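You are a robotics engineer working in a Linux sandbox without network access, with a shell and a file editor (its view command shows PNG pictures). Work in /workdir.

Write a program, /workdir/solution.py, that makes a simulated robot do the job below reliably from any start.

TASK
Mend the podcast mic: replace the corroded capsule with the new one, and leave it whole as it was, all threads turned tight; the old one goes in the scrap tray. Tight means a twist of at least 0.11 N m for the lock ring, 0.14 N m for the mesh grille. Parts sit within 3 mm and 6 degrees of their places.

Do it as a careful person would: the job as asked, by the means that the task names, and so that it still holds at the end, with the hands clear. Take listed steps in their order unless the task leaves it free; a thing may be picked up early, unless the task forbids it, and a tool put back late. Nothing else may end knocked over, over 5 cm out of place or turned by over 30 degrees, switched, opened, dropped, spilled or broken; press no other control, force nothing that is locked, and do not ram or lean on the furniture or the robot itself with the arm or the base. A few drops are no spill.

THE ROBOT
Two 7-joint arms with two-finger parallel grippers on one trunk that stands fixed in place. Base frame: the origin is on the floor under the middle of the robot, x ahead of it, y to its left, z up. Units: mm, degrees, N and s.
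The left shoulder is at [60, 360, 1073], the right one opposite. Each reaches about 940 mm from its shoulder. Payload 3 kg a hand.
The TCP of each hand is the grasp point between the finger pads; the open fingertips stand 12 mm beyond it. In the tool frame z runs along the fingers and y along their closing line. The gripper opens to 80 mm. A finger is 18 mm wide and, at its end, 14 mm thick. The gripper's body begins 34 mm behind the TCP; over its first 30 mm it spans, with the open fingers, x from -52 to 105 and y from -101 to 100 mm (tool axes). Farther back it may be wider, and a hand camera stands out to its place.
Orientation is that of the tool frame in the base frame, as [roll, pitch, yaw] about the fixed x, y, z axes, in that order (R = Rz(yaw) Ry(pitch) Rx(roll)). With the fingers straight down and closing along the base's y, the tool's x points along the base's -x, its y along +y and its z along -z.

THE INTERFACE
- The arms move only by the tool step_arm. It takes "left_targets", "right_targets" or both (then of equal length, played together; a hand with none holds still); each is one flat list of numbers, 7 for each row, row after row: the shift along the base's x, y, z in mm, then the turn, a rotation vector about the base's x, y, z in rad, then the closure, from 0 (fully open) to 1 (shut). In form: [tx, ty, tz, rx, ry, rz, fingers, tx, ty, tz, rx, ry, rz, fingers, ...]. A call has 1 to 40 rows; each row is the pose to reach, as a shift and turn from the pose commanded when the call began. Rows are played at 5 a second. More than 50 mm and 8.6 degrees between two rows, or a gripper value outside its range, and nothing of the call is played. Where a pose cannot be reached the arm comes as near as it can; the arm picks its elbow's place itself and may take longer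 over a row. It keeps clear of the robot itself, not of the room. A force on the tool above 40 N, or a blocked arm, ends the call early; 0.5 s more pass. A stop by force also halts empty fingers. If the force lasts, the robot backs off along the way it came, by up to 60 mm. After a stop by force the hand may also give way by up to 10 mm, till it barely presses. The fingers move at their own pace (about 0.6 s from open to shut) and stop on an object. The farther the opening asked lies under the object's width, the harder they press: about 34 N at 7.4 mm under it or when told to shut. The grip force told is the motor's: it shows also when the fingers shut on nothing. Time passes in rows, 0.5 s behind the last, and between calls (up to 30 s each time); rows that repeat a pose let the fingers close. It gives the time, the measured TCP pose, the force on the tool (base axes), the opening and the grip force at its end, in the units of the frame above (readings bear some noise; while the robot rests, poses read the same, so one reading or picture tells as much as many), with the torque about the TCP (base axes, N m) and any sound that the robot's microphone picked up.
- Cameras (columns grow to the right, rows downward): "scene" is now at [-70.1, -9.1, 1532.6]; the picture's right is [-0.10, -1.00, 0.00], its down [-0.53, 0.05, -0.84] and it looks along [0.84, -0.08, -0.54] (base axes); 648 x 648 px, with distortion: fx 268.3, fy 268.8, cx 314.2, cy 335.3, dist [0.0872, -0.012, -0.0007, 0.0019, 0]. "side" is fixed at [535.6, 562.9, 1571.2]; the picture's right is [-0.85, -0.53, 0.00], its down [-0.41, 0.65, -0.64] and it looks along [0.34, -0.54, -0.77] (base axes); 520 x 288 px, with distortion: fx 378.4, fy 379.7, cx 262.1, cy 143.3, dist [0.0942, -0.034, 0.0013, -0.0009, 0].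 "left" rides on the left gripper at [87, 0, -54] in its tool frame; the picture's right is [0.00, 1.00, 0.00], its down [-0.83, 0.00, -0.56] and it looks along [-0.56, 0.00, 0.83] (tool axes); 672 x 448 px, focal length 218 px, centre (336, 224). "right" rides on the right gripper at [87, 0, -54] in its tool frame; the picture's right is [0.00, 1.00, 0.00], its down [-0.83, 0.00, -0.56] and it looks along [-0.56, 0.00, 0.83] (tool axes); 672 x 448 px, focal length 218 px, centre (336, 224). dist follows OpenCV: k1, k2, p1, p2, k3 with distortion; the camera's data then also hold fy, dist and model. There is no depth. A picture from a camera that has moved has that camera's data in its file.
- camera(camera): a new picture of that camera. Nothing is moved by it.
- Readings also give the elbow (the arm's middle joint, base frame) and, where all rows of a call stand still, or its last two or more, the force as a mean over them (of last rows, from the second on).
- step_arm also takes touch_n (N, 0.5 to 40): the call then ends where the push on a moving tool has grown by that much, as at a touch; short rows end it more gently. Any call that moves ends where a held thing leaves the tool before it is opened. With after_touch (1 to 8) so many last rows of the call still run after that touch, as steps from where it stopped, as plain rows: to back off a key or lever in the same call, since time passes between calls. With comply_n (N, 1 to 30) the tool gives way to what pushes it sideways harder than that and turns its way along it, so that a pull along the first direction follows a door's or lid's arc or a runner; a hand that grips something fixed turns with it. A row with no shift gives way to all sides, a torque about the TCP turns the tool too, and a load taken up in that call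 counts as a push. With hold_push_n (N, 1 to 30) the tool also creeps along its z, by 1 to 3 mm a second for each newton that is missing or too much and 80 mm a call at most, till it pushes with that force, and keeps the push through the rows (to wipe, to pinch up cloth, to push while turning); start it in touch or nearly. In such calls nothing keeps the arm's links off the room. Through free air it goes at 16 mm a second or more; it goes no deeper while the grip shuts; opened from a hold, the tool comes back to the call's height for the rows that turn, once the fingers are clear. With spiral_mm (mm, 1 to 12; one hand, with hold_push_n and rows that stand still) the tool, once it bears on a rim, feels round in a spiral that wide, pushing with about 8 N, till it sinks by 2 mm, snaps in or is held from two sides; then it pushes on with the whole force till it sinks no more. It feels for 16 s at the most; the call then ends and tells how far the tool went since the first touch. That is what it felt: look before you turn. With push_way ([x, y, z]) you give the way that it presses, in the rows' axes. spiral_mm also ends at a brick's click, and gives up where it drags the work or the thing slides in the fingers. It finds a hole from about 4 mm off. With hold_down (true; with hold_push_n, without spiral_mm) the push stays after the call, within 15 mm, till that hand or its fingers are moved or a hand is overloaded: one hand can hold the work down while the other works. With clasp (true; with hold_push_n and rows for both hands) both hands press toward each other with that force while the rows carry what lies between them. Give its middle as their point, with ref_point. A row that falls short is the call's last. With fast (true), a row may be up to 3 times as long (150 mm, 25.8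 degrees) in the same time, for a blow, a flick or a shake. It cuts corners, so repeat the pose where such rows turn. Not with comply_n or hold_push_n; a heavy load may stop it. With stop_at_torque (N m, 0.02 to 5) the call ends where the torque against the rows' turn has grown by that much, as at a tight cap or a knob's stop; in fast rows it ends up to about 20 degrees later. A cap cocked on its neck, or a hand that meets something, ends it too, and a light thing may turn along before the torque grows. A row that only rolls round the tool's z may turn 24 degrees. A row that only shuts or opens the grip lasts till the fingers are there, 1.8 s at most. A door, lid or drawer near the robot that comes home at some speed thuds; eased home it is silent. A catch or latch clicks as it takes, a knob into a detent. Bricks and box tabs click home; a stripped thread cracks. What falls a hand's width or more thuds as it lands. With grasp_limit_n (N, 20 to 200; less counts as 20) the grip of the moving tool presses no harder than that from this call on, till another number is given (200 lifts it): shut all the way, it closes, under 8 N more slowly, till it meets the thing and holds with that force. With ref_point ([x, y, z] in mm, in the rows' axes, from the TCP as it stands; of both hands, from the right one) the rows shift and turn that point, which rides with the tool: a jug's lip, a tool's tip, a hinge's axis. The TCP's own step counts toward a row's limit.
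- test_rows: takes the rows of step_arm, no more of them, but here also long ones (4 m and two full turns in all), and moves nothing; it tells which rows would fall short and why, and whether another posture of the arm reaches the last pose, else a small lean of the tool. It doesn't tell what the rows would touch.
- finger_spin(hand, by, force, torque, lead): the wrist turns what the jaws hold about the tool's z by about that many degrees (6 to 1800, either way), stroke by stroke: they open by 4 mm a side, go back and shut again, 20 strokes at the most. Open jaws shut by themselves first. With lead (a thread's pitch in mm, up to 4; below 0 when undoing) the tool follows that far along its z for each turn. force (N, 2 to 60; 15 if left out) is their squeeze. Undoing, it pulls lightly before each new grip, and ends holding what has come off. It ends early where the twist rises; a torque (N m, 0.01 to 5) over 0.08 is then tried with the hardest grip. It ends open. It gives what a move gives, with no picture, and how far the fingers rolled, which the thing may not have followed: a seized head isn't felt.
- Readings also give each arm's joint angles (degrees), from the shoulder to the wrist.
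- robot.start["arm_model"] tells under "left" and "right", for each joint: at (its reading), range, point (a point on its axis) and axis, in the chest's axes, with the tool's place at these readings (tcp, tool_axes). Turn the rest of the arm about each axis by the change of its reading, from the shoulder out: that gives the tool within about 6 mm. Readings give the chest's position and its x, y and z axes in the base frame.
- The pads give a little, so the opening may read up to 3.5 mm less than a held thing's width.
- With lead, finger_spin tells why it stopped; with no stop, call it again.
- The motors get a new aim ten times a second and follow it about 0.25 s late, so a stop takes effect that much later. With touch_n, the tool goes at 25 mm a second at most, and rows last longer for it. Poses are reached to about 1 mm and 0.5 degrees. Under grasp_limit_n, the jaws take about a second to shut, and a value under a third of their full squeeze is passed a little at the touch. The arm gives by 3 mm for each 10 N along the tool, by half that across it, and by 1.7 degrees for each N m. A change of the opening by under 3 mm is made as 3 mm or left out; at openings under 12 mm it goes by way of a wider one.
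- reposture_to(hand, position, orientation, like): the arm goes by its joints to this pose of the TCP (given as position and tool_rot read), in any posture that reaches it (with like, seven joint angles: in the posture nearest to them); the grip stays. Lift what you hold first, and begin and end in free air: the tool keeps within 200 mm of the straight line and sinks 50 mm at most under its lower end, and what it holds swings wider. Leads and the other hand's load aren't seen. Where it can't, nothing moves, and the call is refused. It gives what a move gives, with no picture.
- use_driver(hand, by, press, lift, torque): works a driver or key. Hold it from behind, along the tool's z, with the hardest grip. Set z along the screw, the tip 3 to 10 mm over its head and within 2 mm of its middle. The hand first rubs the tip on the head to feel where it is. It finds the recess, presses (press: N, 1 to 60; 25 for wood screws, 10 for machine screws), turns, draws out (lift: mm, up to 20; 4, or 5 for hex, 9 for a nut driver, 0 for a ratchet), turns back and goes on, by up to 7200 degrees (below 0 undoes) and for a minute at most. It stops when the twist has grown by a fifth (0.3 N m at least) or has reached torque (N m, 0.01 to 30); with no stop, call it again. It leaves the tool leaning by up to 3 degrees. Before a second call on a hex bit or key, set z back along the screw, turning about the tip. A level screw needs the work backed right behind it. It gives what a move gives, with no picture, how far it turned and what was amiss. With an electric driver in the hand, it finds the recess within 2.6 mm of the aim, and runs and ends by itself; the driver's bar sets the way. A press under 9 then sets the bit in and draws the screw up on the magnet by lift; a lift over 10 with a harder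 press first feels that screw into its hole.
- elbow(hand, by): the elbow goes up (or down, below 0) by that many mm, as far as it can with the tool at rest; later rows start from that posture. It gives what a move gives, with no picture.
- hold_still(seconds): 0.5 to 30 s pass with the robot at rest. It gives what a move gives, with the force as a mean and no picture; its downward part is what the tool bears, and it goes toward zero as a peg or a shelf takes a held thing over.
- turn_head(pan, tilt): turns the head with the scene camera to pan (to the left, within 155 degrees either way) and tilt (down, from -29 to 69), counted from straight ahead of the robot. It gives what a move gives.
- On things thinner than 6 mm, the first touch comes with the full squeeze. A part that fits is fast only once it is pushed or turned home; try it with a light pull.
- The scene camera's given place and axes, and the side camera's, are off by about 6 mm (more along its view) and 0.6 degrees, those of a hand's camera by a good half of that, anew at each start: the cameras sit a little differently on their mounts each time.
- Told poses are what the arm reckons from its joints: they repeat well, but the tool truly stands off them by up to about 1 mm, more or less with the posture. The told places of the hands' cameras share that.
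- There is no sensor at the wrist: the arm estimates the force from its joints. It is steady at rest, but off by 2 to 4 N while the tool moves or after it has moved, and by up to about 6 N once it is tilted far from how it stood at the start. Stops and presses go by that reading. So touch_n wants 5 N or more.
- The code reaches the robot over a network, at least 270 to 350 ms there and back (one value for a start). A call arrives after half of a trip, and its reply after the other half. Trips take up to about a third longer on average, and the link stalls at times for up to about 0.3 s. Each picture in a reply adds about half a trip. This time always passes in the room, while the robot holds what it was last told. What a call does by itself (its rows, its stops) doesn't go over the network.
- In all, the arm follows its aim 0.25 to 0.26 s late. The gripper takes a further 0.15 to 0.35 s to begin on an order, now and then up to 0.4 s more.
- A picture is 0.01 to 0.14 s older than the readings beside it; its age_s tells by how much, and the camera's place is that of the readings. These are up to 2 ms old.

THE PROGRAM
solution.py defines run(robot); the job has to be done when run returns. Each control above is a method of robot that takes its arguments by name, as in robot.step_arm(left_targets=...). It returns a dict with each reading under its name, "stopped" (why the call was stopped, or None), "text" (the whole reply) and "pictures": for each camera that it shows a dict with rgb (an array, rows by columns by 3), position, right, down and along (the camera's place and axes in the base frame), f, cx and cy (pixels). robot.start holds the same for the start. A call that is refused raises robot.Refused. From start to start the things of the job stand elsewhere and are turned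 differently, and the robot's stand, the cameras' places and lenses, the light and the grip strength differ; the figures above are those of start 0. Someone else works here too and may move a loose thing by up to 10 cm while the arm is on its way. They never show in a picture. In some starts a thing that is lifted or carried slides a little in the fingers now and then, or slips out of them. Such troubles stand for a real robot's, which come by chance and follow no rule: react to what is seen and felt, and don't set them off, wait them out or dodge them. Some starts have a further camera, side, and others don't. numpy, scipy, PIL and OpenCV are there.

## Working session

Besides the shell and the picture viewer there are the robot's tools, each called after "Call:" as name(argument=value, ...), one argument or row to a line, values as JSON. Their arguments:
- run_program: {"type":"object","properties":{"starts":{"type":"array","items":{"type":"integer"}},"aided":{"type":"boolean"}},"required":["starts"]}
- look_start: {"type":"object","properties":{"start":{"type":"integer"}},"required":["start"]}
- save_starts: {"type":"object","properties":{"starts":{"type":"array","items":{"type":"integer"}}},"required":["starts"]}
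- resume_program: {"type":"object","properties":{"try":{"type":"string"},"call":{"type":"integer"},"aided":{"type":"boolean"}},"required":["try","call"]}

Start 0 reads:
time_s: 0.0
left_position: [452.1, 276.7, 1004.1]
left_tool_rot: [180.0, 0.1, -180.0]
left_ft_force: [0.1, -0.1, 0.0]
left_moment: [0.0, 0.02, -0.01]
left_finger_gap: 80.0
left_grasp_force: 0.1
left_joint angles: [5.9, -20.5, 6.2, 151.0, 2.8, 49.4, 9.8]
left_elbow: [25.0, 354.8, 1398.1]
right_position: [514.8, -74.4, 988.1]
right_tool_rot: [-180.0, -0.1, -180.0]
right_ft_force: [0.0, 0.0, 0.0]
right_moment: [0.0, 0.0, 0.0]
right_finger_gap: 80.0
right_grasp_force: 0.1
right_joint angles: [27.3, 4.0, 4.8, 126.6, -0.3, 49.5, 32.3]
right_elbow: [148.8, -306.0, 1383.0]
chest position: [0.0, 0.2, 1073.0]
chest axes: [[1.0, 0.0, 0.0], [0.0, 1.0, 0.0], [0.0, 0.0, 1.0]]
head pan, tilt: [-5.5, 32.5]
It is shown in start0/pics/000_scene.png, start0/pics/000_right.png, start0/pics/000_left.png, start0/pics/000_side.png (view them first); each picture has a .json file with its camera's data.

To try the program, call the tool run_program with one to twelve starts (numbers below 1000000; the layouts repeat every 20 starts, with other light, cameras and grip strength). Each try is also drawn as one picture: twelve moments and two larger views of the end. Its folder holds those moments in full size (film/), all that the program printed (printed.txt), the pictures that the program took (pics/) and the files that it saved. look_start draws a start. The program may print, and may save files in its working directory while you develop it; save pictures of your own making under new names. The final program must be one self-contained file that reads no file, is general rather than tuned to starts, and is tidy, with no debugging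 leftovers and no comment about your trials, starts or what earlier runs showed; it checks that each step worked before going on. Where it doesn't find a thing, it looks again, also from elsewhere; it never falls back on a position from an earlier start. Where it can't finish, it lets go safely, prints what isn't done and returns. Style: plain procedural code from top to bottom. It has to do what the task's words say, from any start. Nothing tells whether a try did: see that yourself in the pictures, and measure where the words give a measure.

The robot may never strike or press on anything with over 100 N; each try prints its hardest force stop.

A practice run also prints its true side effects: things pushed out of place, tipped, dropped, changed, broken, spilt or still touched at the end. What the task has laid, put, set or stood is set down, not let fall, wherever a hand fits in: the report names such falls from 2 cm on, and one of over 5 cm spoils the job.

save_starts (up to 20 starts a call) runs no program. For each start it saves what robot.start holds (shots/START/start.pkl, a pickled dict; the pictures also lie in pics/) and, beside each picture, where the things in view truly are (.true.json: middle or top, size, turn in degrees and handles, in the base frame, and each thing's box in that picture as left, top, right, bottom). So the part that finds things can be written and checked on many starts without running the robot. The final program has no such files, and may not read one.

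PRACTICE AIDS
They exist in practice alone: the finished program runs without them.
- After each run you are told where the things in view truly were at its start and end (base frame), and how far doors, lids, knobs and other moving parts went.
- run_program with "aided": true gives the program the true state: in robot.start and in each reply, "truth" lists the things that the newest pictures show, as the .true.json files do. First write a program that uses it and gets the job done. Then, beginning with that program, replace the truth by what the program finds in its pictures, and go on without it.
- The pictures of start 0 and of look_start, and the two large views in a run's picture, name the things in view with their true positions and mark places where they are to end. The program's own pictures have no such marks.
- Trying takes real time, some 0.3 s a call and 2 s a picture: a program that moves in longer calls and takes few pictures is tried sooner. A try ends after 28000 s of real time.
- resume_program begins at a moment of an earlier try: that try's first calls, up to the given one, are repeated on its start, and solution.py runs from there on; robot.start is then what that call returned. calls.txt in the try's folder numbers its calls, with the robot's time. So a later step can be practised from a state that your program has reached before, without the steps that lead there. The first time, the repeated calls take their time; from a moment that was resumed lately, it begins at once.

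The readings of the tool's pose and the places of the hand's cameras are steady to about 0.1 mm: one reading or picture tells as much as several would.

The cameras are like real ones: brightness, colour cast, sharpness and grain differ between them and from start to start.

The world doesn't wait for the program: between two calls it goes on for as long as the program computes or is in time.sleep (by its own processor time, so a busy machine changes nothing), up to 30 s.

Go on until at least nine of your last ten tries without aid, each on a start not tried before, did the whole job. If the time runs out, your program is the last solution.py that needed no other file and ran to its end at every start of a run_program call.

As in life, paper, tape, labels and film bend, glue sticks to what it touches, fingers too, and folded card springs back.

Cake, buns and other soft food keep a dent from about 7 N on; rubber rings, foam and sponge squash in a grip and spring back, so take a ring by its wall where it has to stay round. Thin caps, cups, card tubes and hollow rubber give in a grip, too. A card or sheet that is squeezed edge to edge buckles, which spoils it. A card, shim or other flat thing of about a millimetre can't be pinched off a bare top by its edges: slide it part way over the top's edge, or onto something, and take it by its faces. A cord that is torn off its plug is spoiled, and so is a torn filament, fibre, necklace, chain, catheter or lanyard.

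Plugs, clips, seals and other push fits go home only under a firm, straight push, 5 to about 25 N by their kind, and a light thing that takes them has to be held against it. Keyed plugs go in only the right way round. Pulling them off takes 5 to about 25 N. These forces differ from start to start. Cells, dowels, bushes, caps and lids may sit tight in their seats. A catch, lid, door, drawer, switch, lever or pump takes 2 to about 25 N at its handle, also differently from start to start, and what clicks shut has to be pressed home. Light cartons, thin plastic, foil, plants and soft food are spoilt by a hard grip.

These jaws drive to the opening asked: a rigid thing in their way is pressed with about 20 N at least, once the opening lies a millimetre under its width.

```bash
cd /workdir; ls -laR . | head -50; cat start0/pics/*.json; nproc; python3 -c "import cv2, scipy, numpy; print(cv2.__version__, scipy.__version__, numpy.__version__)"
```

```text
.:
total 16
drwxr-xr-x  4 agent agent 4096 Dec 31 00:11 .
drwxr-xr-x 22 root  root  4096 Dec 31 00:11 ..
drwxr-xr-x  2 agent agent 4096 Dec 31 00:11 pics
drwxr-xr-x  3 agent agent 4096 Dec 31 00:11 start0

./pics:
total 8
drwxr-xr-x 2 agent agent 4096 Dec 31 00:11 .
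drwxr-xr-x 4 agent agent 4096 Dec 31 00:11 ..

./start0:
total 12
drwxr-xr-x 3 agent agent 4096 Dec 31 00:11 .
drwxr-xr-x 4 agent agent 4096 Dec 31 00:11 ..
drwxr-xr-x 2 agent agent 4096 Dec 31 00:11 pics

./start0/pics:
total 1636
drwxr-xr-x 2 agent agent   4096 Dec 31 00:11 .
drwxr-xr-x 3 agent agent   4096 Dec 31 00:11 ..
-rw-r--r-- 1 agent agent    193 Jan  1  1970 000_left.json
-rw-r--r-- 1 agent agent 446950 Jan  1  1970 000_left.png
-rw-r--r-- 1 agent agent    194 Jan  1  1970 000_right.json
-rw-r--r-- 1 agent agent 454091 Jan  1  1970 000_right.png
-rw-r--r-- 1 agent agent    274 Jan  1  1970 000_scene.json
-rw-r--r-- 1 agent agent 505408 Jan  1  1970 000_scene.png
-rw-r--r-- 1 agent agent    273 Jan  1  1970 000_side.json
-rw-r--r-- 1 agent agent 236250 Jan  1  1970 000_side.png
{"position": [365.4, 276.3, 1057.7], "right": [0.0002, 1.0, 0.0007], "down": [0.8262, -0.0005, 0.5632], "along": [0.5632, 0.0004, -0.8262], "f": 217.5, "cx": 336.0, "cy": 224.0, "age_s": 0.078}{"position": [428.4, -73.7, 1041.7], "right": [-0.0002, 1.0, 0.0017], "down": [0.8284, -0.0007, 0.5601], "along": [0.5601, 0.0016, -0.8284], "f": 217.5, "cx": 336.0, "cy": 224.0, "age_s": 0.086}{"position": [-70.1, -9.1, 1532.6], "right": [-0.0962, -0.9954, 0.0], "down": [-0.5347, 0.0517, -0.8435], "along": [0.8395, -0.0812, -0.5372], "f": 268.3, "cx": 314.2, "cy": 335.3, "fy": 268.8, "dist": [0.0872, -0.012, -0.0007, 0.0019, 0], "model": "radial", "age_s": 0.074}{"position": [535.6, 562.9, 1571.2], "right": [-0.8493, -0.5279, 0.0], "down": [-0.407, 0.6548, -0.6368], "along": [0.3362, -0.5408, -0.771], "f": 378.4, "cx": 262.1, "cy": 143.3, "fy": 379.7, "dist": [0.0942, -0.034, 0.0013, -0.0009, 0], "model": "radial", "age_s": 0.095}2
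4.12.0 1.16.1 2.3.5
```

View /workdir/start0/pics/000_scene.png

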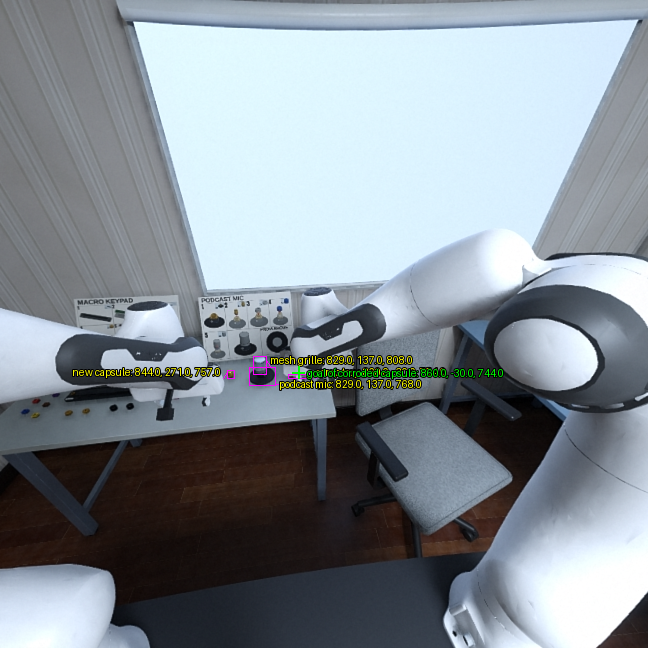

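View /workdir/start0/pics/000_right.png

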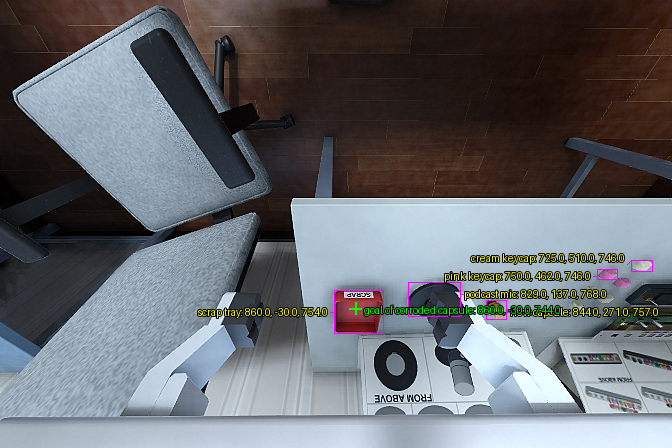

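View /workdir/start0/pics/000_left.png

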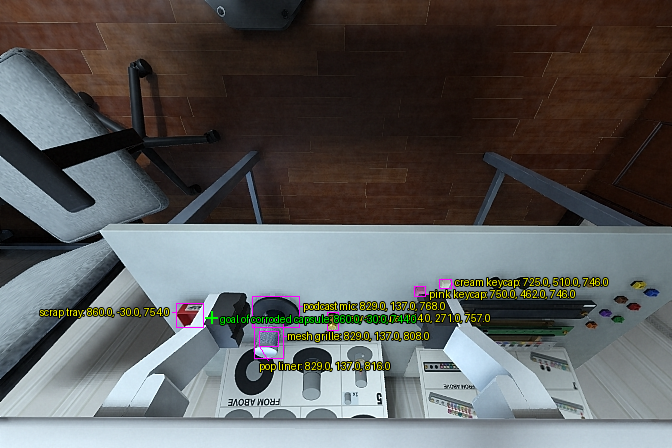

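View /workdir/start0/pics/000_side.png

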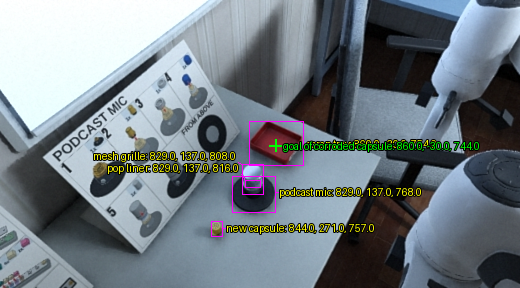

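Call:
save_starts(
  starts=[0,1,2,3,4,5,6,7,8,9,10,11,12,13,14,15,16,17,18,19],
)

```text
shots/0: start.pkl, pics/000_scene.true.json, pics/000_right.true.json, pics/000_left.true.json, pics/000_side.true.json
shots/1: start.pkl, pics/000_scene.true.json, pics/000_right.true.json, pics/000_left.true.json, pics/000_side.true.json
shots/2: start.pkl, pics/000_scene.true.json, pics/000_right.true.json, pics/000_left.true.json, pics/000_side.true.json
shots/3: start.pkl, pics/000_scene.true.json, pics/000_right.true.json, pics/000_left.true.json, pics/000_side.true.json
shots/4: start.pkl, pics/000_scene.true.json, pics/000_right.true.json, pics/000_left.true.json, pics/000_side.true.json
shots/5: start.pkl, pics/000_scene.true.json, pics/000_right.true.json, pics/000_left.true.json, pics/000_side.true.json
shots/6: start.pkl, pics/000_scene.true.json, pics/000_right.true.json, pics/000_left.true.json, pics/000_side.true.json
shots/7: start.pkl, pics/000_scene.true.json, pics/000_right.true.json, pics/000_left.true.json, pics/000_side.true.json
shots/8: start.pkl, pics/000_scene.true.json, pics/000_right.true.json, pics/000_left.true.json, pics/000_side.true.json
shots/9: start.pkl, pics/000_scene.true.json, pics/000_right.true.json, pics/000_left.true.json, pics/000_side.true.json
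shots/10: start.pkl, pics/000_scene.true.json, pics/000_right.true.json, pics/000_left.true.json, pics/000_side.true.json
shots/11: start.pkl, pics/000_scene.true.json, pics/000_right.true.json, pics/000_left.true.json, pics/000_side.true.json
shots/12: start.pkl, pics/000_scene.true.json, pics/000_right.true.json, pics/000_left.true.json, pics/000_side.true.json
shots/13: start.pkl, pics/000_scene.true.json, pics/000_right.true.json, pics/000_left.true.json, pics/000_side.true.json
shots/14: start.pkl, pics/000_scene.true.json, pics/000_right.true.json, pics/000_left.true.json, pics/000_side.true.json
shots/15: start.pkl, pics/000_scene.true.json, pics/000_right.true.json, pics/000_left.true.json, pics/000_side.true.json
shots/16: start.pkl, pics/000_scene.true.json, pics/000_right.true.json, pics/000_left.true.json, pics/000_side.true.json
shots/17: start.pkl, pics/000_scene.true.json, pics/000_right.true.json, pics/000_left.true.json, pics/000_side.true.json
shots/18: start.pkl, pics/000_scene.true.json, pics/000_right.true.json, pics/000_left.true.json, pics/000_side.true.json
shots/19: start.pkl, pics/000_scene.true.json, pics/000_right.true.json, pics/000_left.true.json, pics/000_side.true.json
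```

```bash
cd /workdir; ls shots/0 shots/0/pics; for f in shots/0/pics/*.true.json; do echo $f; cat $f; echo; done; python3 -c "
import pickle
s=pickle.load(open('shots/0/start.pkl','rb'))
for k,v in s.items():
    if k=='pictures': print({c:list(p.keys()) for c,p in v.items()})
    else: print(k, v)
"
```

```text
shots/0:
pics
start.pkl

shots/0/pics:
000_left.json
000_left.png
000_left.true.json
000_right.json
000_right.png
000_right.true.json
000_scene.json
000_scene.png
000_scene.true.json
000_side.json
000_side.png
000_side.true.json
shots/0/pics/000_left.true.json
{"time_s": 0.0, "things": [{"name": "podcast mic", "centre": [829.0, 137.0, 768.0], "size": [110.0, 110.0, 56.0], "yaw": -48.0, "tilt": 0, "foot_top_z": [740.0, 796.0], "box": [252, 296, 299, 327]}, {"name": "new capsule", "centre": [844.0, 271.0, 757.0], "size": [27.0, 27.0, 34.0], "yaw": 54.0, "tilt": 0, "foot_top_z": [740.0, 774.0], "box": [327, 312, 338, 330]}, {"name": "pop liner", "centre": [829.0, 137.0, 816.0], "size": [37.0, 37.0, 28.0], "yaw": -48.0, "tilt": 0, "foot_top_z": [802.0, 830.0], "box": [259, 331, 278, 346]}, {"name": "mesh grille", "centre": [829.0, 137.0, 808.0], "size": [48.0, 48.0, 60.0], "yaw": -48.0, "tilt": 0, "foot_top_z": [778.0, 838.0], "box": [254, 319, 283, 358]}, {"name": "pod scrap", "top": [860.0, -30.0, 744.0], "size": [94.0, 114.0], "yaw": -90.0}, {"name": "scrap tray", "centre": [860.0, -30.0, 754.0], "size": [100.0, 120.0, 28.0], "yaw": -90.0, "tilt": 0, "foot_top_z": [740.0, 768.0], "box": [176, 303, 203, 327]}, {"name": "pink keycap", "centre": [750.0, 462.0, 746.0], "size": [18.0, 18.0, 12.0], "yaw": -90.0, "tilt": 0, "foot_top_z": [740.0, 752.0], "box": [414, 286, 425, 296]}, {"name": "cream keycap", "centre": [725.0, 510.0, 746.0], "size": [18.0, 18.0, 12.0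], "yaw": -90.0, "tilt": 0, "foot_top_z": [740.0, 752.0], "box": [439, 279, 451, 288]}]}
shots/0/pics/000_right.true.json
{"time_s": 0.0, "things": [{"name": "podcast mic", "centre": [829.0, 137.0, 768.0], "size": [110.0, 110.0, 56.0], "yaw": -48.0, "tilt": 0, "foot_top_z": [740.0, 796.0], "box": [408, 282, 460, 316]}, {"name": "new capsule", "centre": [844.0, 271.0, 757.0], "size": [27.0, 27.0, 34.0], "yaw": 54.0, "tilt": 0, "foot_top_z": [740.0, 774.0], "box": [486, 300, 506, 319]}, {"name": "pop liner", "centre": [829.0, 137.0, 816.0], "size": [37.0, 37.0, 28.0], "yaw": -48.0, "tilt": 0, "foot_top_z": [802.0, 830.0]}, {"name": "mesh grille", "centre": [829.0, 137.0, 808.0], "size": [48.0, 48.0, 60.0], "yaw": -48.0, "tilt": 0, "foot_top_z": [778.0, 838.0]}, {"name": "pod scrap", "top": [860.0, -30.0, 744.0], "size": [94.0, 114.0], "yaw": -90.0}, {"name": "scrap tray", "centre": [860.0, -30.0, 754.0], "size": [100.0, 120.0, 28.0], "yaw": -90.0, "tilt": 0, "foot_top_z": [740.0, 768.0], "box": [334, 290, 383, 333]}, {"name": "pink keycap", "centre": [750.0, 462.0, 746.0], "size": [18.0, 18.0, 12.0], "yaw": -90.0, "tilt": 0, "foot_top_z": [740.0, 752.0], "box": [597, 269, 617, 279]}, {"name": "cream keycap", "centre": [725.0, 510.0, 746.0], "size": [18.0, 18.0, 12.0], "yaw": -90.0, "tilt": 0, "foot_top_z": [740.0, 752.0], "box": [631, 260, 652, 271]}]}
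shots/0/pics/000_scene.true.json
{"time_s": 0.0, "things": [{"name": "podcast mic", "centre": [829.0, 137.0, 768.0], "size": [110.0, 110.0, 56.0], "yaw": -48.0, "tilt": 0, "foot_top_z": [740.0, 796.0], "box": [249, 367, 275, 385]}, {"name": "new capsule", "centre": [844.0, 271.0, 757.0], "size": [27.0, 27.0, 34.0], "yaw": 54.0, "tilt": 0, "foot_top_z": [740.0, 774.0], "box": [227, 370, 234, 378]}, {"name": "pop liner", "centre": [829.0, 137.0, 816.0], "size": [37.0, 37.0, 28.0], "yaw": -48.0, "tilt": 0, "foot_top_z": [802.0, 830.0]}, {"name": "mesh grille", "centre": [829.0, 137.0, 808.0], "size": [48.0, 48.0, 60.0], "yaw": -48.0, "tilt": 0, "foot_top_z": [778.0, 838.0], "box": [253, 356, 266, 374]}, {"name": "pod scrap", "top": [860.0, -30.0, 744.0], "size": [94.0, 114.0], "yaw": -90.0}, {"name": "scrap tray", "centre": [860.0, -30.0, 754.0], "size": [100.0, 120.0, 28.0], "yaw": -90.0, "tilt": 0, "foot_top_z": [740.0, 768.0], "box": [288, 374, 312, 378]}, {"name": "pink keycap", "centre": [750.0, 462.0, 746.0], "size": [18.0, 18.0, 12.0], "yaw": -90.0, "tilt": 0, "foot_top_z": [740.0, 752.0]}, {"name": "cream keycap", "centre": [725.0, 510.0, 746.0], "size": [18.0, 18.0, 12.0], "yaw": -90.0, "tilt": 0, "foot_top_z": [740.0, 752.0]}]}
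shots/0/pics/000_side.true.json
{"time_s": 0.0, "things": [{"name": "podcast mic", "centre": [829.0, 137.0, 768.0], "size": [110.0, 110.0, 56.0], "yaw": -48.0, "tilt": 0, "foot_top_z": [740.0, 796.0], "box": [232, 176, 275, 212]}, {"name": "new capsule", "centre": [844.0, 271.0, 757.0], "size": [27.0, 27.0, 34.0], "yaw": 54.0, "tilt": 0, "foot_top_z": [740.0, 774.0], "box": [211, 221, 222, 236]}, {"name": "pop liner", "centre": [829.0, 137.0, 816.0], "size": [37.0, 37.0, 28.0], "yaw": -48.0, "tilt": 0, "foot_top_z": [802.0, 830.0], "box": [245, 180, 260, 187]}, {"name": "mesh grille", "centre": [829.0, 137.0, 808.0], "size": [48.0, 48.0, 60.0], "yaw": -48.0, "tilt": 0, "foot_top_z": [778.0, 838.0], "box": [242, 164, 263, 194]}, {"name": "pod scrap", "top": [860.0, -30.0, 744.0], "size": [94.0, 114.0], "yaw": -90.0}, {"name": "scrap tray", "centre": [860.0, -30.0, 754.0], "size": [100.0, 120.0, 28.0], "yaw": -90.0, "tilt": 0, "foot_top_z": [740.0, 768.0], "box": [249, 121, 303, 165]}, {"name": "pink keycap", "centre": [750.0, 462.0, 746.0], "size": [18.0, 18.0, 12.0], "yaw": -90.0, "tilt": 0, "foot_top_z": [740.0, 752.0]}, {"name": "cream keycap", "centre": [725.0, 510.0, 746.0], "size": [18.0, 18.0, 12.0], "yaw": -90.0, "tilt": 0, "foot_top_z": [740.0, 752.0]}]}
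stopped None
text time_s: 0.0
left_position: [452.1, 276.7, 1004.1]
left_tool_rot: [180.0, 0.1, -180.0]
left_ft_force: [0.1, -0.1, 0.0]
left_moment: [0.0, 0.02, -0.01]
left_finger_gap: 80.0
left_grasp_force: 0.1
left_joint angles: [5.9, -20.5, 6.2, 151.0, 2.8, 49.4, 9.8]
left_elbow: [25.0, 354.8, 1398.1]
right_position: [514.8, -74.4, 988.1]
right_tool_rot: [-180.0, -0.1, -180.0]
right_ft_force: [0.0, 0.0, 0.0]
right_moment: [0.0, 0.0, 0.0]
right_finger_gap: 80.0
right_grasp_force: 0.1
right_joint angles: [27.3, 4.0, 4.8, 126.6, -0.3, 49.5, 32.3]
right_elbow: [148.8, -306.0, 1383.0]
chest position: [0.0, 0.2, 1073.0]
chest axes: [[1.0, 0.0, 0.0], [0.0, 1.0, 0.0], [0.0, 0.0, 1.0]]
head pan, tilt: [-5.5, 32.5]
time_s 0.0
left_position [452.1, 276.7, 1004.1]
left_tool_rot [180.0, 0.1, -180.0]
left_ft_force [0.1, -0.1, 0.0]
left_moment [0.0, 0.02, -0.01]
left_finger_gap 80.0
left_grasp_force 0.1
left_joint angles [5.9, -20.5, 6.2, 151.0, 2.8, 49.4, 9.8]
left_elbow [25.0, 354.8, 1398.1]
right_position [514.8, -74.4, 988.1]
right_tool_rot [-180.0, -0.1, -180.0]
right_ft_force [0.0, 0.0, 0.0]
right_moment [0.0, 0.0, 0.0]
right_finger_gap 80.0
right_grasp_force 0.1
right_joint angles [27.3, 4.0, 4.8, 126.6, -0.3, 49.5, 32.3]
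right_elbow [148.8, -306.0, 1383.0]
chest position [0.0, 0.2, 1073.0]
chest axes [[1.0, 0.0, 0.0], [0.0, 1.0, 0.0], [0.0, 0.0, 1.0]]
head pan, tilt [-5.5, 32.5]
{'scene': ['position', 'right', 'down', 'along', 'f', 'cx', 'cy', 'fy', 'dist', 'model', 'age_s', 'rgb'], 'right': ['position', 'right', 'down', 'along', 'f', 'cx', 'cy', 'age_s', 'rgb'], 'left': ['position', 'right', 'down', 'along', 'f', 'cx', 'cy', 'age_s', 'rgb'], 'side': ['position', 'right', 'down', 'along', 'f', 'cx', 'cy', 'fy', 'dist', 'model', 'age_s', 'rgb']}
arm_model {'left': {'at': [5.86, -20.54, 6.18, 150.96, 2.83, 49.38, 9.81], 'range': [[-164.0, 164.0], [-99.0, 99.0], [-164.0, 164.0], [6.0, 174.0], [-164.0, 164.0], [-33.0, 179.0], [-209.0, 119.0]], 'point': [[60.0, 360.0, 0.0], [60.0, 360.0, 0.0], [-50.3, 371.3, 295.9], [25.2, 354.6, 324.7], [365.0, 291.8, 138.0], [365.0, 291.8, 138.0], [451.9, 276.8, 31.1]], 'axis': [[0.0, 0.0, -1.0], [0.1021, 0.9948, 0.0], [0.349, -0.0358, -0.9364], [0.2018, 0.9787, 0.0378], [-0.7493, 0.1295, 0.6494], [0.1704, 0.9854, 0.0002], [-0.0021, 0.0001, 1.0]], 'slides': [False, False, False, False, False, False, False], 'tcp': [452.1, 276.8, -68.9], 'tool_axes': [[-1.0, 0.0001, -0.0021], [0.0001, 1.0, -0.0001], [0.0021, -0.0001, -1.0]]}, 'right': {'at': [27.34, 3.98, 4.82, 126.64, -0.33, 49.46, 32.33], 'range': [[-164.0, 164.0], [-99.0, 99.0], [-164.0, 164.0], [6.0, 174.0], [-164.0, 164.0], [-33.0, 179.0], [-209.0, 119.0]], 'point': [[60.0, -360.0, 0.0], [60.0, -360.0, 0.0], [79.5, -349.9, 315.2], [149.2, -306.1, 309.5], [440.9, -121.5, 122.2], [440.9, -121.5, 122.2], [515.0, -74.3, 15.1]], 'axis': [[0.0, 0.0, 1.0], [-0.4593, 0.8883, 0.0], [0.0617, 0.0319, 0.9976], [-0.5321, 0.8467, 0.0058], [0.6407, 0.4072, -0.6509], [-0.5353, 0.8447, 0.0014], [-0.0018, 0.0006, -1.0]],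 'slides': [False, False, False, False, False, False, False], 'tcp': [514.8, -74.3, -84.9], 'tool_axes': [[-1.0, -0.0005, 0.0018], [-0.0005, 1.0, 0.0006], [-0.0018, 0.0006, -1.0]]}}
```

```bash
cd /workdir; cat > summ.py <<'E'
import pickle, json, glob
for i in range(20):
    s=pickle.load(open(f'shots/{i}/start.pkl','rb'))
    th={}
    for f in glob.glob(f'shots/{i}/pics/*.true.json'):
        for t in json.load(open(f))['things']: th[t['name']]=t
    print('---',i, list(s['pictures'].keys()), s['left_position'], s['right_position'], s['head pan, tilt'], s['chest position'], s['left_tool_rot'])
    for n,t in th.items():
        print('   ',n, t.get('centre',t.get('top')), t['size'], t['yaw'], t.get('foot_top_z'), {k:v for k,v in t.items() if k not in ('name','centre','top','size','yaw','foot_top_z','box','tilt')})
E
python3 summ.py
```

```text
--- 0 ['scene', 'right', 'left', 'side'] [452.1, 276.7, 1004.1] [514.8, -74.4, 988.1] [-5.5, 32.5] [0.0, 0.2, 1073.0] [180.0, 0.1, -180.0]
    podcast mic [829.0, 137.0, 768.0] [110.0, 110.0, 56.0] -48.0 [740.0, 796.0] {}
    new capsule [844.0, 271.0, 757.0] [27.0, 27.0, 34.0] 54.0 [740.0, 774.0] {}
    pop liner [829.0, 137.0, 816.0] [37.0, 37.0, 28.0] -48.0 [802.0, 830.0] {}
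    mesh grille [829.0, 137.0, 808.0] [48.0, 48.0, 60.0] -48.0 [778.0, 838.0] {}
    pod scrap [860.0, -30.0, 744.0] [94.0, 114.0] -90.0 None {}
    scrap tray [860.0, -30.0, 754.0] [100.0, 120.0, 28.0] -90.0 [740.0, 768.0] {}
    pink keycap [750.0, 462.0, 746.0] [18.0, 18.0, 12.0] -90.0 [740.0, 752.0] {}
    cream keycap [725.0, 510.0, 746.0] [18.0, 18.0, 12.0] -90.0 [740.0, 752.0] {}
--- 1 ['scene', 'right', 'left', 'side'] [533.7, 302.5, 988.7] [547.2, -106.8, 993.0] [9.3, 41.6] [-0.2, 0.1, 1073.0] [-180.0, 0.0, 180.0]
    podcast mic [818.0, 183.0, 768.0] [110.0, 110.0, 56.0] -114.0 [740.0, 796.0] {}
    new capsule [661.0, 205.0, 757.0] [27.0, 27.0, 34.0] 30.0 [740.0, 774.0] {}
    pop liner [818.0, 183.0, 816.0] [37.0, 37.0, 28.0] -114.0 [802.0, 830.0] {}
    lock ring [818.0, 183.0, 795.0] [37.0, 37.0, 14.0] -114.0 [788.0, 802.0] {}
    mesh grille [818.0, 183.0, 808.0] [48.0, 48.0, 60.0] -114.0 [778.0, 838.0] {}
    pod scrap [810.0, -30.0, 744.0] [94.0, 114.0] -90.0 None {}
    pink keycap [725.0, 510.0, 746.0] [18.0, 18.0, 12.0] -90.0 [740.0, 752.0] {}
    cream keycap [775.0, 510.0, 746.0] [18.0, 18.0, 12.0] -90.0 [740.0, 752.0] {}
    scrap tray [810.0, -30.0, 754.0] [100.0, 120.0, 28.0] -90.0 [740.0, 768.0] {}
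    black knob [670.0, 615.0, 748.0] [22.0, 22.0, 16.0] -90.0 [740.0, 756.0] {}
    teal keycap [825.0, 510.0, 746.0] [18.0, 18.0, 12.0] -90.0 [740.0, 752.0] {}
--- 2 ['scene', 'right', 'left', 'side'] [488.8, 310.1, 990.1] [594.2, -209.7, 1062.1] [13.9, 53.3] [0.1, -0.0, 1072.9] [-180.0, 0.0, 180.0]
    podcast mic [759.0, 85.0, 768.0] [110.0, 110.0, 56.0] -73.0 [740.0, 796.0] {}
    new capsule [884.0, 78.0, 757.0] [27.0, 27.0, 34.0] 177.0 [740.0, 774.0] {}
    pop liner [759.0, 85.0, 816.0] [37.0, 37.0, 28.0] -73.0 [802.0, 830.0] {}
    lock ring [759.0, 85.0, 795.0] [37.0, 37.0, 14.0] -73.0 [788.0, 802.0] {}
    mesh grille [759.0, 85.0, 808.0] [48.0, 48.0, 60.0] -73.0 [778.0, 838.0] {}
    pod scrap [810.0, -80.0, 744.0] [94.0, 114.0] -90.0 None {}
    pink keycap [725.0, 460.0, 746.0] [18.0, 18.0, 12.0] -90.0 [740.0, 752.0] {}
    cream keycap [800.0, 412.0, 746.0] [18.0, 18.0, 12.0] -90.0 [740.0, 752.0] {}
    black knob [670.0, 620.0, 748.0] [22.0, 22.0, 16.0] -90.0 [740.0, 756.0] {}
    scrap tray [810.0, -80.0, 754.0] [100.0, 120.0, 28.0] -90.0 [740.0, 768.0] {}
    teal keycap [825.0, 460.0, 746.0] [18.0, 18.0, 12.0] -90.0 [740.0, 752.0] {}
--- 3 ['scene', 'right', 'left', 'side'] [467.3, 274.4, 1029.9] [659.0, -179.9, 1088.1] [-1.4, 39.2] [0.1, -0.2, 1073.1] [180.0, 0.1, -180.0]
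    podcast mic [678.0, 38.0, 768.0] [110.0, 110.0, 56.0] -70.0 [740.0, 796.0] {}
    new capsule [760.0, 182.0, 757.0] [27.0, 27.0, 34.0] 155.0 [740.0, 774.0] {}
    pop liner [678.0, 38.0, 816.0] [37.0, 37.0, 28.0] -70.0 [802.0, 830.0] {}
    lock ring [678.0, 38.0, 795.0] [37.0, 37.0, 14.0] -70.0 [788.0, 802.0] {}
    mesh grille [678.0, 38.0, 808.0] [48.0, 48.0, 60.0] -70.0 [778.0, 838.0] {}
    pod scrap [810.0, -130.0, 744.0] [94.0, 114.0] -90.0 None {}
    scrap tray [810.0, -130.0, 754.0] [100.0, 120.0, 28.0] -90.0 [740.0, 768.0] {}
    cream keycap [800.0, 362.0, 746.0] [18.0, 18.0, 12.0] -90.0 [740.0, 752.0] {}
    pink keycap [725.0, 410.0, 746.0] [18.0, 18.0, 12.0] -90.0 [740.0, 752.0] {}
    black knob [670.0, 515.0, 748.0] [22.0, 22.0, 16.0] -90.0 [740.0, 756.0] {}
--- 4 ['scene', 'right', 'left', 'side'] [494.5, 305.6, 1064.3] [574.8, -135.8, 1092.3] [6.5, 42.9] [-0.1, 0.0, 1073.2] [180.0, 0.0, 180.0]
    podcast mic [764.0, 191.0, 768.0] [110.0, 110.0, 56.0] -101.0 [740.0, 796.0] {}
    new capsule [787.0, 62.0, 757.0] [27.0, 27.0, 34.0] -7.0 [740.0, 774.0] {}
    pop liner [764.0, 191.0, 816.0] [37.0, 37.0, 28.0] -101.0 [802.0, 830.0] {}
    lock ring [764.0, 191.0, 795.0] [37.0, 37.0, 14.0] -101.0 [788.0, 802.0] {}
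    mesh grille [764.0, 191.0, 808.0] [48.0, 48.0, 60.0] -101.0 [778.0, 838.0] {}
    pod scrap [810.0, -30.0, 744.0] [94.0, 114.0] -90.0 None {}
    pink keycap [725.0, 510.0, 746.0] [18.0, 18.0, 12.0] -90.0 [740.0, 752.0] {}
    cream keycap [750.0, 462.0, 746.0] [18.0, 18.0, 12.0] -90.0 [740.0, 752.0] {}
    scrap tray [810.0, -30.0, 754.0] [100.0, 120.0, 28.0] -90.0 [740.0, 768.0] {}
--- 5 ['scene', 'right', 'left', 'side'] [497.0, 364.2, 1088.1] [663.4, -172.2, 1016.3] [-2.7, 51.9] [0.2, 0.1, 1073.2] [180.0, 0.0, 180.0]
    podcast mic [731.0, 110.0, 768.0] [110.0, 110.0, 56.0] -45.0 [740.0, 796.0] {}
    new capsule [810.0, 275.0, 757.0] [27.0, 27.0, 34.0] 118.0 [740.0, 774.0] {}
    pop liner [731.0, 110.0, 816.0] [37.0, 37.0, 28.0] -45.0 [802.0, 830.0] {}
    lock ring [731.0, 110.0, 795.0] [37.0, 37.0, 14.0] -45.0 [788.0, 802.0] {}
    mesh grille [731.0, 110.0, 808.0] [48.0, 48.0, 60.0] -45.0 [778.0, 838.0] {}
    pod scrap [810.0, -80.0, 744.0] [94.0, 114.0] -90.0 None {}
    scrap tray [810.0, -80.0, 754.0] [100.0, 120.0, 28.0] -90.0 [740.0, 768.0] {}
    cream keycap [750.0, 412.0, 746.0] [18.0, 18.0, 12.0] -90.0 [740.0, 752.0] {}
    pink keycap [725.0, 460.0, 746.0] [18.0, 18.0, 12.0] -90.0 [740.0, 752.0] {}
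    black knob [670.0, 565.0, 748.0] [22.0, 22.0, 16.0] -90.0 [740.0, 756.0] {}
--- 6 ['scene', 'right', 'left', 'side'] [552.2, 306.7, 1075.8] [559.6, -189.8, 1048.1] [1.2, 41.1] [-0.1, -0.0, 1073.0] [-179.9, 0.0, -179.9]
    podcast mic [805.0, 57.0, 768.0] [110.0, 110.0, 56.0] -48.0 [740.0, 796.0] {}
    new capsule [762.0, 240.0, 757.0] [27.0, 27.0, 34.0] -17.0 [740.0, 774.0] {}
    pop liner [805.0, 57.0, 816.0] [37.0, 37.0, 28.0] -48.0 [802.0, 830.0] {}
    mesh grille [805.0, 57.0, 808.0] [48.0, 48.0, 60.0] -48.0 [778.0, 838.0] {}
    pod scrap [860.0, -130.0, 744.0] [94.0, 114.0] -90.0 None {}
    cream keycap [850.0, 362.0, 746.0] [18.0, 18.0, 12.0] -90.0 [740.0, 752.0] {}
    pink keycap [775.0, 410.0, 746.0] [18.0, 18.0, 12.0] -90.0 [740.0, 752.0] {}
    black knob [720.0, 515.0, 748.0] [22.0, 22.0, 16.0] -90.0 [740.0, 756.0] {}
    scrap tray [860.0, -130.0, 754.0] [100.0, 120.0, 28.0] -90.0 [740.0, 768.0] {}
--- 7 ['scene', 'right', 'left', 'side'] [571.4, 218.2, 1091.5] [530.1, -314.3, 1070.3] [-5.7, 32.7] [0.1, -0.1, 1073.0] [180.0, 0.0, -180.0]
    podcast mic [809.0, -107.0, 768.0] [110.0, 110.0, 56.0] -126.0 [740.0, 796.0] {}
    new capsule [807.0, 79.0, 757.0] [27.0, 27.0, 34.0] -21.0 [740.0, 774.0] {}
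    pop liner [809.0, -107.0, 816.0] [37.0, 37.0, 28.0] -126.0 [802.0, 830.0] {}
    mesh grille [809.0, -107.0, 808.0] [48.0, 48.0, 60.0] -126.0 [778.0, 838.0] {}
    pod scrap [810.0, -280.0, 744.0] [94.0, 114.0] -90.0 None {}
    cream keycap [800.0, 212.0, 746.0] [18.0, 18.0, 12.0] -90.0 [740.0, 752.0] {}
    pink keycap [725.0, 260.0, 746.0] [18.0, 18.0, 12.0] -90.0 [740.0, 752.0] {}
    black knob [670.0, 420.0, 748.0] [22.0, 22.0, 16.0] -90.0 [740.0, 756.0] {}
    scrap tray [810.0, -280.0, 754.0] [100.0, 120.0, 28.0] -90.0 [740.0, 768.0] {}
    teal keycap [825.0, 260.0, 746.0] [18.0, 18.0, 12.0] -90.0 [740.0, 752.0] {}
--- 8 ['scene', 'right', 'left', 'side'] [597.8, 210.9, 1030.5] [566.4, -170.9, 1048.3] [8.3, 37.8] [-0.1, 0.1, 1073.0] [-180.0, 0.0, 179.9]
    podcast mic [779.0, 46.0, 768.0] [110.0, 110.0, 56.0] -103.0 [740.0, 796.0] {}
    new capsule [608.0, 51.0, 757.0] [27.0, 27.0, 34.0] -13.0 [740.0, 774.0] {}
    pop liner [779.0, 46.0, 816.0] [37.0, 37.0, 28.0] -103.0 [802.0, 830.0] {}
    lock ring [779.0, 46.0, 795.0] [37.0, 37.0, 14.0] -103.0 [788.0, 802.0] {}
    mesh grille [779.0, 46.0, 808.0] [48.0, 48.0, 60.0] -103.0 [778.0, 838.0] {}
    pod scrap [810.0, -130.0, 744.0] [94.0, 114.0] -90.0 None {}
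    pink keycap [725.0, 410.0, 746.0] [18.0, 18.0, 12.0] -90.0 [740.0, 752.0] {}
    cream keycap [775.0, 410.0, 746.0] [18.0, 18.0, 12.0] -90.0 [740.0, 752.0] {}
    scrap tray [810.0, -130.0, 754.0] [100.0, 120.0, 28.0] -90.0 [740.0, 768.0] {}
    teal keycap [825.0, 410.0, 746.0] [18.0, 18.0, 12.0] -90.0 [740.0, 752.0] {}
    black knob [670.0, 515.0, 748.0] [22.0, 22.0, 16.0] -90.0 [740.0, 756.0] {}
--- 9 ['scene', 'right', 'left', 'side'] [628.2, 201.2, 1015.7] [495.3, -253.8, 1048.4] [5.0, 43.3] [0.1, 0.1, 1072.9] [180.0, 0.0, 180.0]
    podcast mic [746.0, 3.0, 768.0] [110.0, 110.0, 56.0] -68.0 [740.0, 796.0] {}
    new capsule [666.0, 191.0, 757.0] [27.0, 27.0, 34.0] -140.0 [740.0, 774.0] {}
    pop liner [746.0, 3.0, 816.0] [37.0, 37.0, 28.0] -68.0 [802.0, 830.0] {}
    lock ring [746.0, 3.0, 795.0] [37.0, 37.0, 14.0] -68.0 [788.0, 802.0] {}
    mesh grille [746.0, 3.0, 808.0] [48.0, 48.0, 60.0] -68.0 [778.0, 838.0] {}
    pod scrap [810.0, -180.0, 744.0] [94.0, 114.0] -90.0 None {}
    pink keycap [725.0, 360.0, 746.0] [18.0, 18.0, 12.0] -90.0 [740.0, 752.0] {}
    cream keycap [775.0, 360.0, 746.0] [18.0, 18.0, 12.0] -90.0 [740.0, 752.0] {}
    teal keycap [825.0, 360.0, 746.0] [18.0, 18.0, 12.0] -90.0 [740.0, 752.0] {}
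    black knob [670.0, 520.0, 748.0] [22.0, 22.0, 16.0] -90.0 [740.0, 756.0] {}
    scrap tray [810.0, -180.0, 754.0] [100.0, 120.0, 28.0] -90.0 [740.0, 768.0] {}
--- 10 ['scene', 'right', 'left', 'side'] [527.5, 421.1, 1035.0] [583.9, -158.5, 1067.4] [-0.4, 36.6] [-0.1, -0.0, 1073.0] [-180.0, 0.1, 180.0]
    podcast mic [777.0, 224.0, 768.0] [110.0, 110.0, 56.0] -80.0 [740.0, 796.0] {}
    new capsule [810.0, 114.0, 757.0] [27.0, 27.0, 34.0] -175.0 [740.0, 774.0] {}
    pop liner [777.0, 224.0, 816.0] [37.0, 37.0, 28.0] -80.0 [802.0, 830.0] {}
    lock ring [777.0, 224.0, 795.0] [37.0, 37.0, 14.0] -80.0 [788.0, 802.0] {}
    mesh grille [777.0, 224.0, 808.0] [48.0, 48.0, 60.0] -80.0 [778.0, 838.0] {}
    pod scrap [756.0, -4.0, 744.0] [94.0, 114.0] 120.0 None {}
    cream keycap [800.0, 412.0, 746.0] [18.0, 18.0, 12.0] -90.0 [740.0, 752.0] {}
    pink keycap [725.0, 460.0, 746.0] [18.0, 18.0, 12.0] -90.0 [740.0, 752.0] {}
    black knob [670.0, 620.0, 748.0] [22.0, 22.0, 16.0] -90.0 [740.0, 756.0] {}
    scrap tray [756.0, -4.0, 754.0] [100.0, 120.0, 28.0] 120.0 [740.0, 768.0] {}
    teal keycap [825.0, 460.0, 746.0] [18.0, 18.0, 12.0] -90.0 [740.0, 752.0] {}
--- 11 ['scene', 'right', 'left', 'side'] [576.1, 354.0, 987.0] [655.3, -214.9, 995.2] [8.4, 48.8] [-0.1, 0.0, 1073.0] [-179.8, 0.0, -179.9]
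    podcast mic [769.0, 74.0, 768.0] [110.0, 110.0, 56.0] -76.0 [740.0, 796.0] {}
    new capsule [873.0, 64.0, 757.0] [27.0, 27.0, 34.0] -11.0 [740.0, 774.0] {}
    pop liner [769.0, 74.0, 816.0] [37.0, 37.0, 28.0] -76.0 [802.0, 830.0] {}
    lock ring [769.0, 74.0, 795.0] [37.0, 37.0, 14.0] -76.0 [788.0, 802.0] {}
    mesh grille [769.0, 74.0, 808.0] [48.0, 48.0, 60.0] -76.0 [778.0, 838.0] {}
    pod scrap [810.0, -80.0, 744.0] [94.0, 114.0] -90.0 None {}
    pink keycap [725.0, 460.0, 746.0] [18.0, 18.0, 12.0] -90.0 [740.0, 752.0] {}
    cream keycap [800.0, 412.0, 746.0] [18.0, 18.0, 12.0] -90.0 [740.0, 752.0] {}
    scrap tray [810.0, -80.0, 754.0] [100.0, 120.0, 28.0] -90.0 [740.0, 768.0] {}
    black knob [670.0, 620.0, 748.0] [22.0, 22.0, 16.0] -90.0 [740.0, 756.0] {}
    teal keycap [825.0, 460.0, 746.0] [18.0, 18.0, 12.0] -90.0 [740.0, 752.0] {}
--- 12 ['scene', 'right', 'left', 'side'] [525.2, 289.8, 1092.7] [506.4, -89.5, 1021.9] [2.6, 42.9] [-0.0, 0.0, 1073.0] [180.0, 0.0, -180.0]
    podcast mic [700.0, 104.0, 768.0] [110.0, 110.0, 56.0] -77.0 [740.0, 796.0] {}
    new capsule [838.0, 228.0, 757.0] [27.0, 27.0, 34.0] -35.0 [740.0, 774.0] {}
    pop liner [700.0, 104.0, 816.0] [37.0, 37.0, 28.0] -77.0 [802.0, 830.0] {}
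    lock ring [700.0, 104.0, 795.0] [37.0, 37.0, 14.0] -77.0 [788.0, 802.0] {}
    mesh grille [700.0, 104.0, 808.0] [48.0, 48.0, 60.0] -77.0 [778.0, 838.0] {}
    pod scrap [810.0, -80.0, 744.0] [94.0, 114.0] -90.0 None {}
    pink keycap [725.0, 460.0, 746.0] [18.0, 18.0, 12.0] -90.0 [740.0, 752.0] {}
    scrap tray [810.0, -80.0, 754.0] [100.0, 120.0, 28.0] -90.0 [740.0, 768.0] {}
    cream keycap [750.0, 412.0, 746.0] [18.0, 18.0, 12.0] -90.0 [740.0, 752.0] {}
--- 13 ['scene', 'right', 'left', 'side'] [505.2, 167.8, 1028.8] [472.9, -258.9, 1088.5] [1.0, 43.2] [0.1, -0.1, 1072.9] [-180.0, 0.0, -180.0]
    podcast mic [736.0, -43.0, 768.0] [110.0, 110.0, 56.0] -107.0 [740.0, 796.0] {}
    new capsule [699.0, 155.0, 757.0] [27.0, 27.0, 34.0] -11.0 [740.0, 774.0] {}
    pop liner [736.0, -43.0, 816.0] [37.0, 37.0, 28.0] -107.0 [802.0, 830.0] {}
    mesh grille [736.0, -43.0, 808.0] [48.0, 48.0, 60.0] -107.0 [778.0, 838.0] {}
    pod scrap [810.0, -180.0, 744.0] [94.0, 114.0] -90.0 None {}
    pink keycap [725.0, 360.0, 746.0] [18.0, 18.0, 12.0] -90.0 [740.0, 752.0] {}
    cream keycap [775.0, 360.0, 746.0] [18.0, 18.0, 12.0] -90.0 [740.0, 752.0] {}
    black knob [670.0, 465.0, 748.0] [22.0, 22.0, 16.0] -90.0 [740.0, 756.0] {}
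--- 14 ['scene', 'right', 'left', 'side'] [500.7, 371.0, 1060.2] [405.9, -61.7, 1081.1] [3.6, 33.3] [-0.1, -0.1, 1073.1] [180.0, 0.0, 179.9]
    podcast mic [779.0, 139.0, 768.0] [110.0, 110.0, 56.0] -99.0 [740.0, 796.0] {}
    new capsule [736.0, 260.0, 757.0] [27.0, 27.0, 34.0] -8.0 [740.0, 774.0] {}
    pop liner [779.0, 139.0, 816.0] [37.0, 37.0, 28.0] -99.0 [802.0, 830.0] {}
    lock ring [779.0, 139.0, 795.0] [37.0, 37.0, 14.0] -99.0 [788.0, 802.0] {}
    mesh grille [779.0, 139.0, 808.0] [48.0, 48.0, 60.0] -99.0 [778.0, 838.0] {}
    pod scrap [810.0, -30.0, 744.0] [94.0, 114.0] -90.0 None {}
    pink keycap [725.0, 510.0, 746.0] [18.0, 18.0, 12.0] -90.0 [740.0, 752.0] {}
    cream keycap [800.0, 462.0, 746.0] [18.0, 18.0, 12.0] -90.0 [740.0, 752.0] {}
    black knob [670.0, 615.0, 748.0] [22.0, 22.0, 16.0] -90.0 [740.0, 756.0] {}
--- 15 ['scene', 'right', 'left', 'side'] [498.3, 333.7, 1068.8] [528.4, -103.2, 1091.8] [16.3, 36.5] [-0.1, -0.1, 1073.0] [-180.0, 0.0, -179.9]
    podcast mic [812.0, 205.0, 768.0] [110.0, 110.0, 56.0] -125.0 [740.0, 796.0] {}
    new capsule [708.0, 394.0, 757.0] [27.0, 27.0, 34.0] -107.0 [740.0, 774.0] {}
    pop liner [812.0, 205.0, 816.0] [37.0, 37.0, 28.0] -125.0 [802.0, 830.0] {}
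    mesh grille [812.0, 205.0, 808.0] [48.0, 48.0, 60.0] -125.0 [778.0, 838.0] {}
    pod scrap [860.0, 20.0, 744.0] [94.0, 114.0] -90.0 None {}
    pink keycap [750.0, 512.0, 746.0] [18.0, 18.0, 12.0] -90.0 [740.0, 752.0] {}
--- 16 ['scene', 'right', 'left', 'side'] [462.2, 281.9, 1002.1] [587.6, -177.8, 1054.6] [-0.3, 28.1] [-0.2, -0.1, 1073.0] [-180.0, 0.0, 180.0]
    podcast mic [756.0, 69.0, 768.0] [110.0, 110.0, 56.0] -78.0 [740.0, 796.0] {}
    new capsule [855.0, 67.0, 757.0] [27.0, 27.0, 34.0] 62.0 [740.0, 774.0] {}
    pop liner [756.0, 69.0, 816.0] [37.0, 37.0, 28.0] -78.0 [802.0, 830.0] {}
    lock ring [756.0, 69.0, 795.0] [37.0, 37.0, 14.0] -78.0 [788.0, 802.0] {}
    mesh grille [756.0, 69.0, 808.0] [48.0, 48.0, 60.0] -78.0 [778.0, 838.0] {}
    pod scrap [810.0, -80.0, 744.0] [94.0, 114.0] -90.0 None {}
    pink keycap [725.0, 460.0, 746.0] [18.0, 18.0, 12.0] -90.0 [740.0, 752.0] {}
    cream keycap [800.0, 412.0, 746.0] [18.0, 18.0, 12.0] -90.0 [740.0, 752.0] {}
    scrap tray [810.0, -80.0, 754.0] [100.0, 120.0, 28.0] -90.0 [740.0, 768.0] {}
    black knob [670.0, 565.0, 748.0] [22.0, 22.0, 16.0] -90.0 [740.0, 756.0] {}
--- 17 ['scene', 'right', 'left', 'side'] [453.9, 309.6, 1037.3] [547.5, -116.7, 1029.4] [-4.8, 40.4] [-0.0, -0.0, 1072.8] [-180.0, 0.0, -180.0]
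    podcast mic [686.0, 106.0, 768.0] [110.0, 110.0, 56.0] -84.0 [740.0, 796.0] {}
    new capsule [791.0, 111.0, 757.0] [27.0, 27.0, 34.0] 54.0 [740.0, 774.0] {}
    pop liner [686.0, 106.0, 816.0] [37.0, 37.0, 28.0] -84.0 [802.0, 830.0] {}
    lock ring [686.0, 106.0, 795.0] [37.0, 37.0, 14.0] -84.0 [788.0, 802.0] {}
    mesh grille [686.0, 106.0, 808.0] [48.0, 48.0, 60.0] -84.0 [778.0, 838.0] {}
    pod scrap [810.0, -80.0, 744.0] [94.0, 114.0] -90.0 None {}
    scrap tray [810.0, -80.0, 754.0] [100.0, 120.0, 28.0] -90.0 [740.0, 768.0] {}
    pink keycap [725.0, 460.0, 746.0] [18.0, 18.0, 12.0] -90.0 [740.0, 752.0] {}
    cream keycap [750.0, 412.0, 746.0] [18.0, 18.0, 12.0] -90.0 [740.0, 752.0] {}
    black knob [670.0, 565.0, 748.0] [22.0, 22.0, 16.0] -90.0 [740.0, 756.0] {}
--- 18 ['scene', 'right', 'left', 'side'] [484.1, 268.8, 1013.3] [615.2, -180.0, 987.8] [3.3, 37.6] [-0.2, -0.2, 1073.1] [180.0, 0.0, 180.0]
    podcast mic [699.0, 151.0, 768.0] [110.0, 110.0, 56.0] -83.0 [740.0, 796.0] {}
    new capsule [863.0, 270.0, 757.0] [27.0, 27.0, 34.0] -52.0 [740.0, 774.0] {}
    pop liner [699.0, 151.0, 816.0] [37.0, 37.0, 28.0] -83.0 [802.0, 830.0] {}
    lock ring [699.0, 151.0, 795.0] [37.0, 37.0, 14.0] -83.0 [788.0, 802.0] {}
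    mesh grille [699.0, 151.0, 808.0] [48.0, 48.0, 60.0] -83.0 [778.0, 838.0] {}
    pod scrap [860.0, 20.0, 744.0] [94.0, 114.0] -90.0 None {}
    scrap tray [860.0, 20.0, 754.0] [100.0, 120.0, 28.0] -90.0 [740.0, 768.0] {}
    pink keycap [750.0, 512.0, 746.0] [18.0, 18.0, 12.0] -90.0 [740.0, 752.0] {}
--- 19 ['scene', 'right', 'left', 'side'] [559.6, 316.7, 1091.2] [579.1, -199.8, 1013.6] [8.1, 42.8] [0.0, 0.1, 1073.1] [-180.0, 0.0, 180.0]
    podcast mic [801.0, 115.0, 768.0] [110.0, 110.0, 56.0] -98.0 [740.0, 796.0] {}
    new capsule [716.0, 219.0, 757.0] [27.0, 27.0, 34.0] -35.0 [740.0, 774.0] {}
    pop liner [801.0, 115.0, 816.0] [37.0, 37.0, 28.0] -98.0 [802.0, 830.0] {}
    lock ring [801.0, 115.0, 795.0] [37.0, 37.0, 14.0] -98.0 [788.0, 802.0] {}
    mesh grille [801.0, 115.0, 808.0] [48.0, 48.0, 60.0] -98.0 [778.0, 838.0] {}
    pod scrap [810.0, -80.0, 744.0] [94.0, 114.0] -90.0 None {}
    scrap tray [810.0, -80.0, 754.0] [100.0, 120.0, 28.0] -90.0 [740.0, 768.0] {}
    pink keycap [725.0, 460.0, 746.0] [18.0, 18.0, 12.0] -90.0 [740.0, 752.0] {}
    cream keycap [775.0, 460.0, 746.0] [18.0, 18.0, 12.0] -90.0 [740.0, 752.0] {}
    black knob [670.0, 565.0, 748.0] [22.0, 22.0, 16.0] -90.0 [740.0, 756.0] {}
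```

```bash
cd /workdir; cat > mont.py <<'E'
import pickle, numpy as np, cv2, sys
def mont(cam, idx, cols, out, scale=1.0):
    ims=[]
    for i in idx:
        s=pickle.load(open(f'shots/{i}/start.pkl','rb'))
        im=cv2.cvtColor(np.asarray(s['pictures'][cam]['rgb']),cv2.COLOR_RGB2BGR)
        im=cv2.resize(im,None,fx=scale,fy=scale,interpolation=cv2.INTER_AREA if scale<1 else cv2.INTER_CUBIC)
        cv2.putText(im,str(i),(5,20),0,0.7,(0,255,255),2)
        ims.append(im)
    H=max(i.shape[0] for i in ims);W=max(i.shape[1] for i in ims)
    rows=(len(ims)+cols-1)//cols
    M=np.zeros((H*rows,W*cols,3),np.uint8)
    for k,im in enumerate(ims):
        M[k//cols*H:k//cols*H+im.shape[0],k%cols*W:k%cols*W+im.shape[1]]=im
    cv2.imwrite(out,M)
if __name__=='__main__':
    mont('side',range(12),3,'pics/m_side.png')
    mont('left',[1,2,3,8,10,16],2,'pics/m_left.png')
E
python3 mont.py
```

```text
(no output)
```

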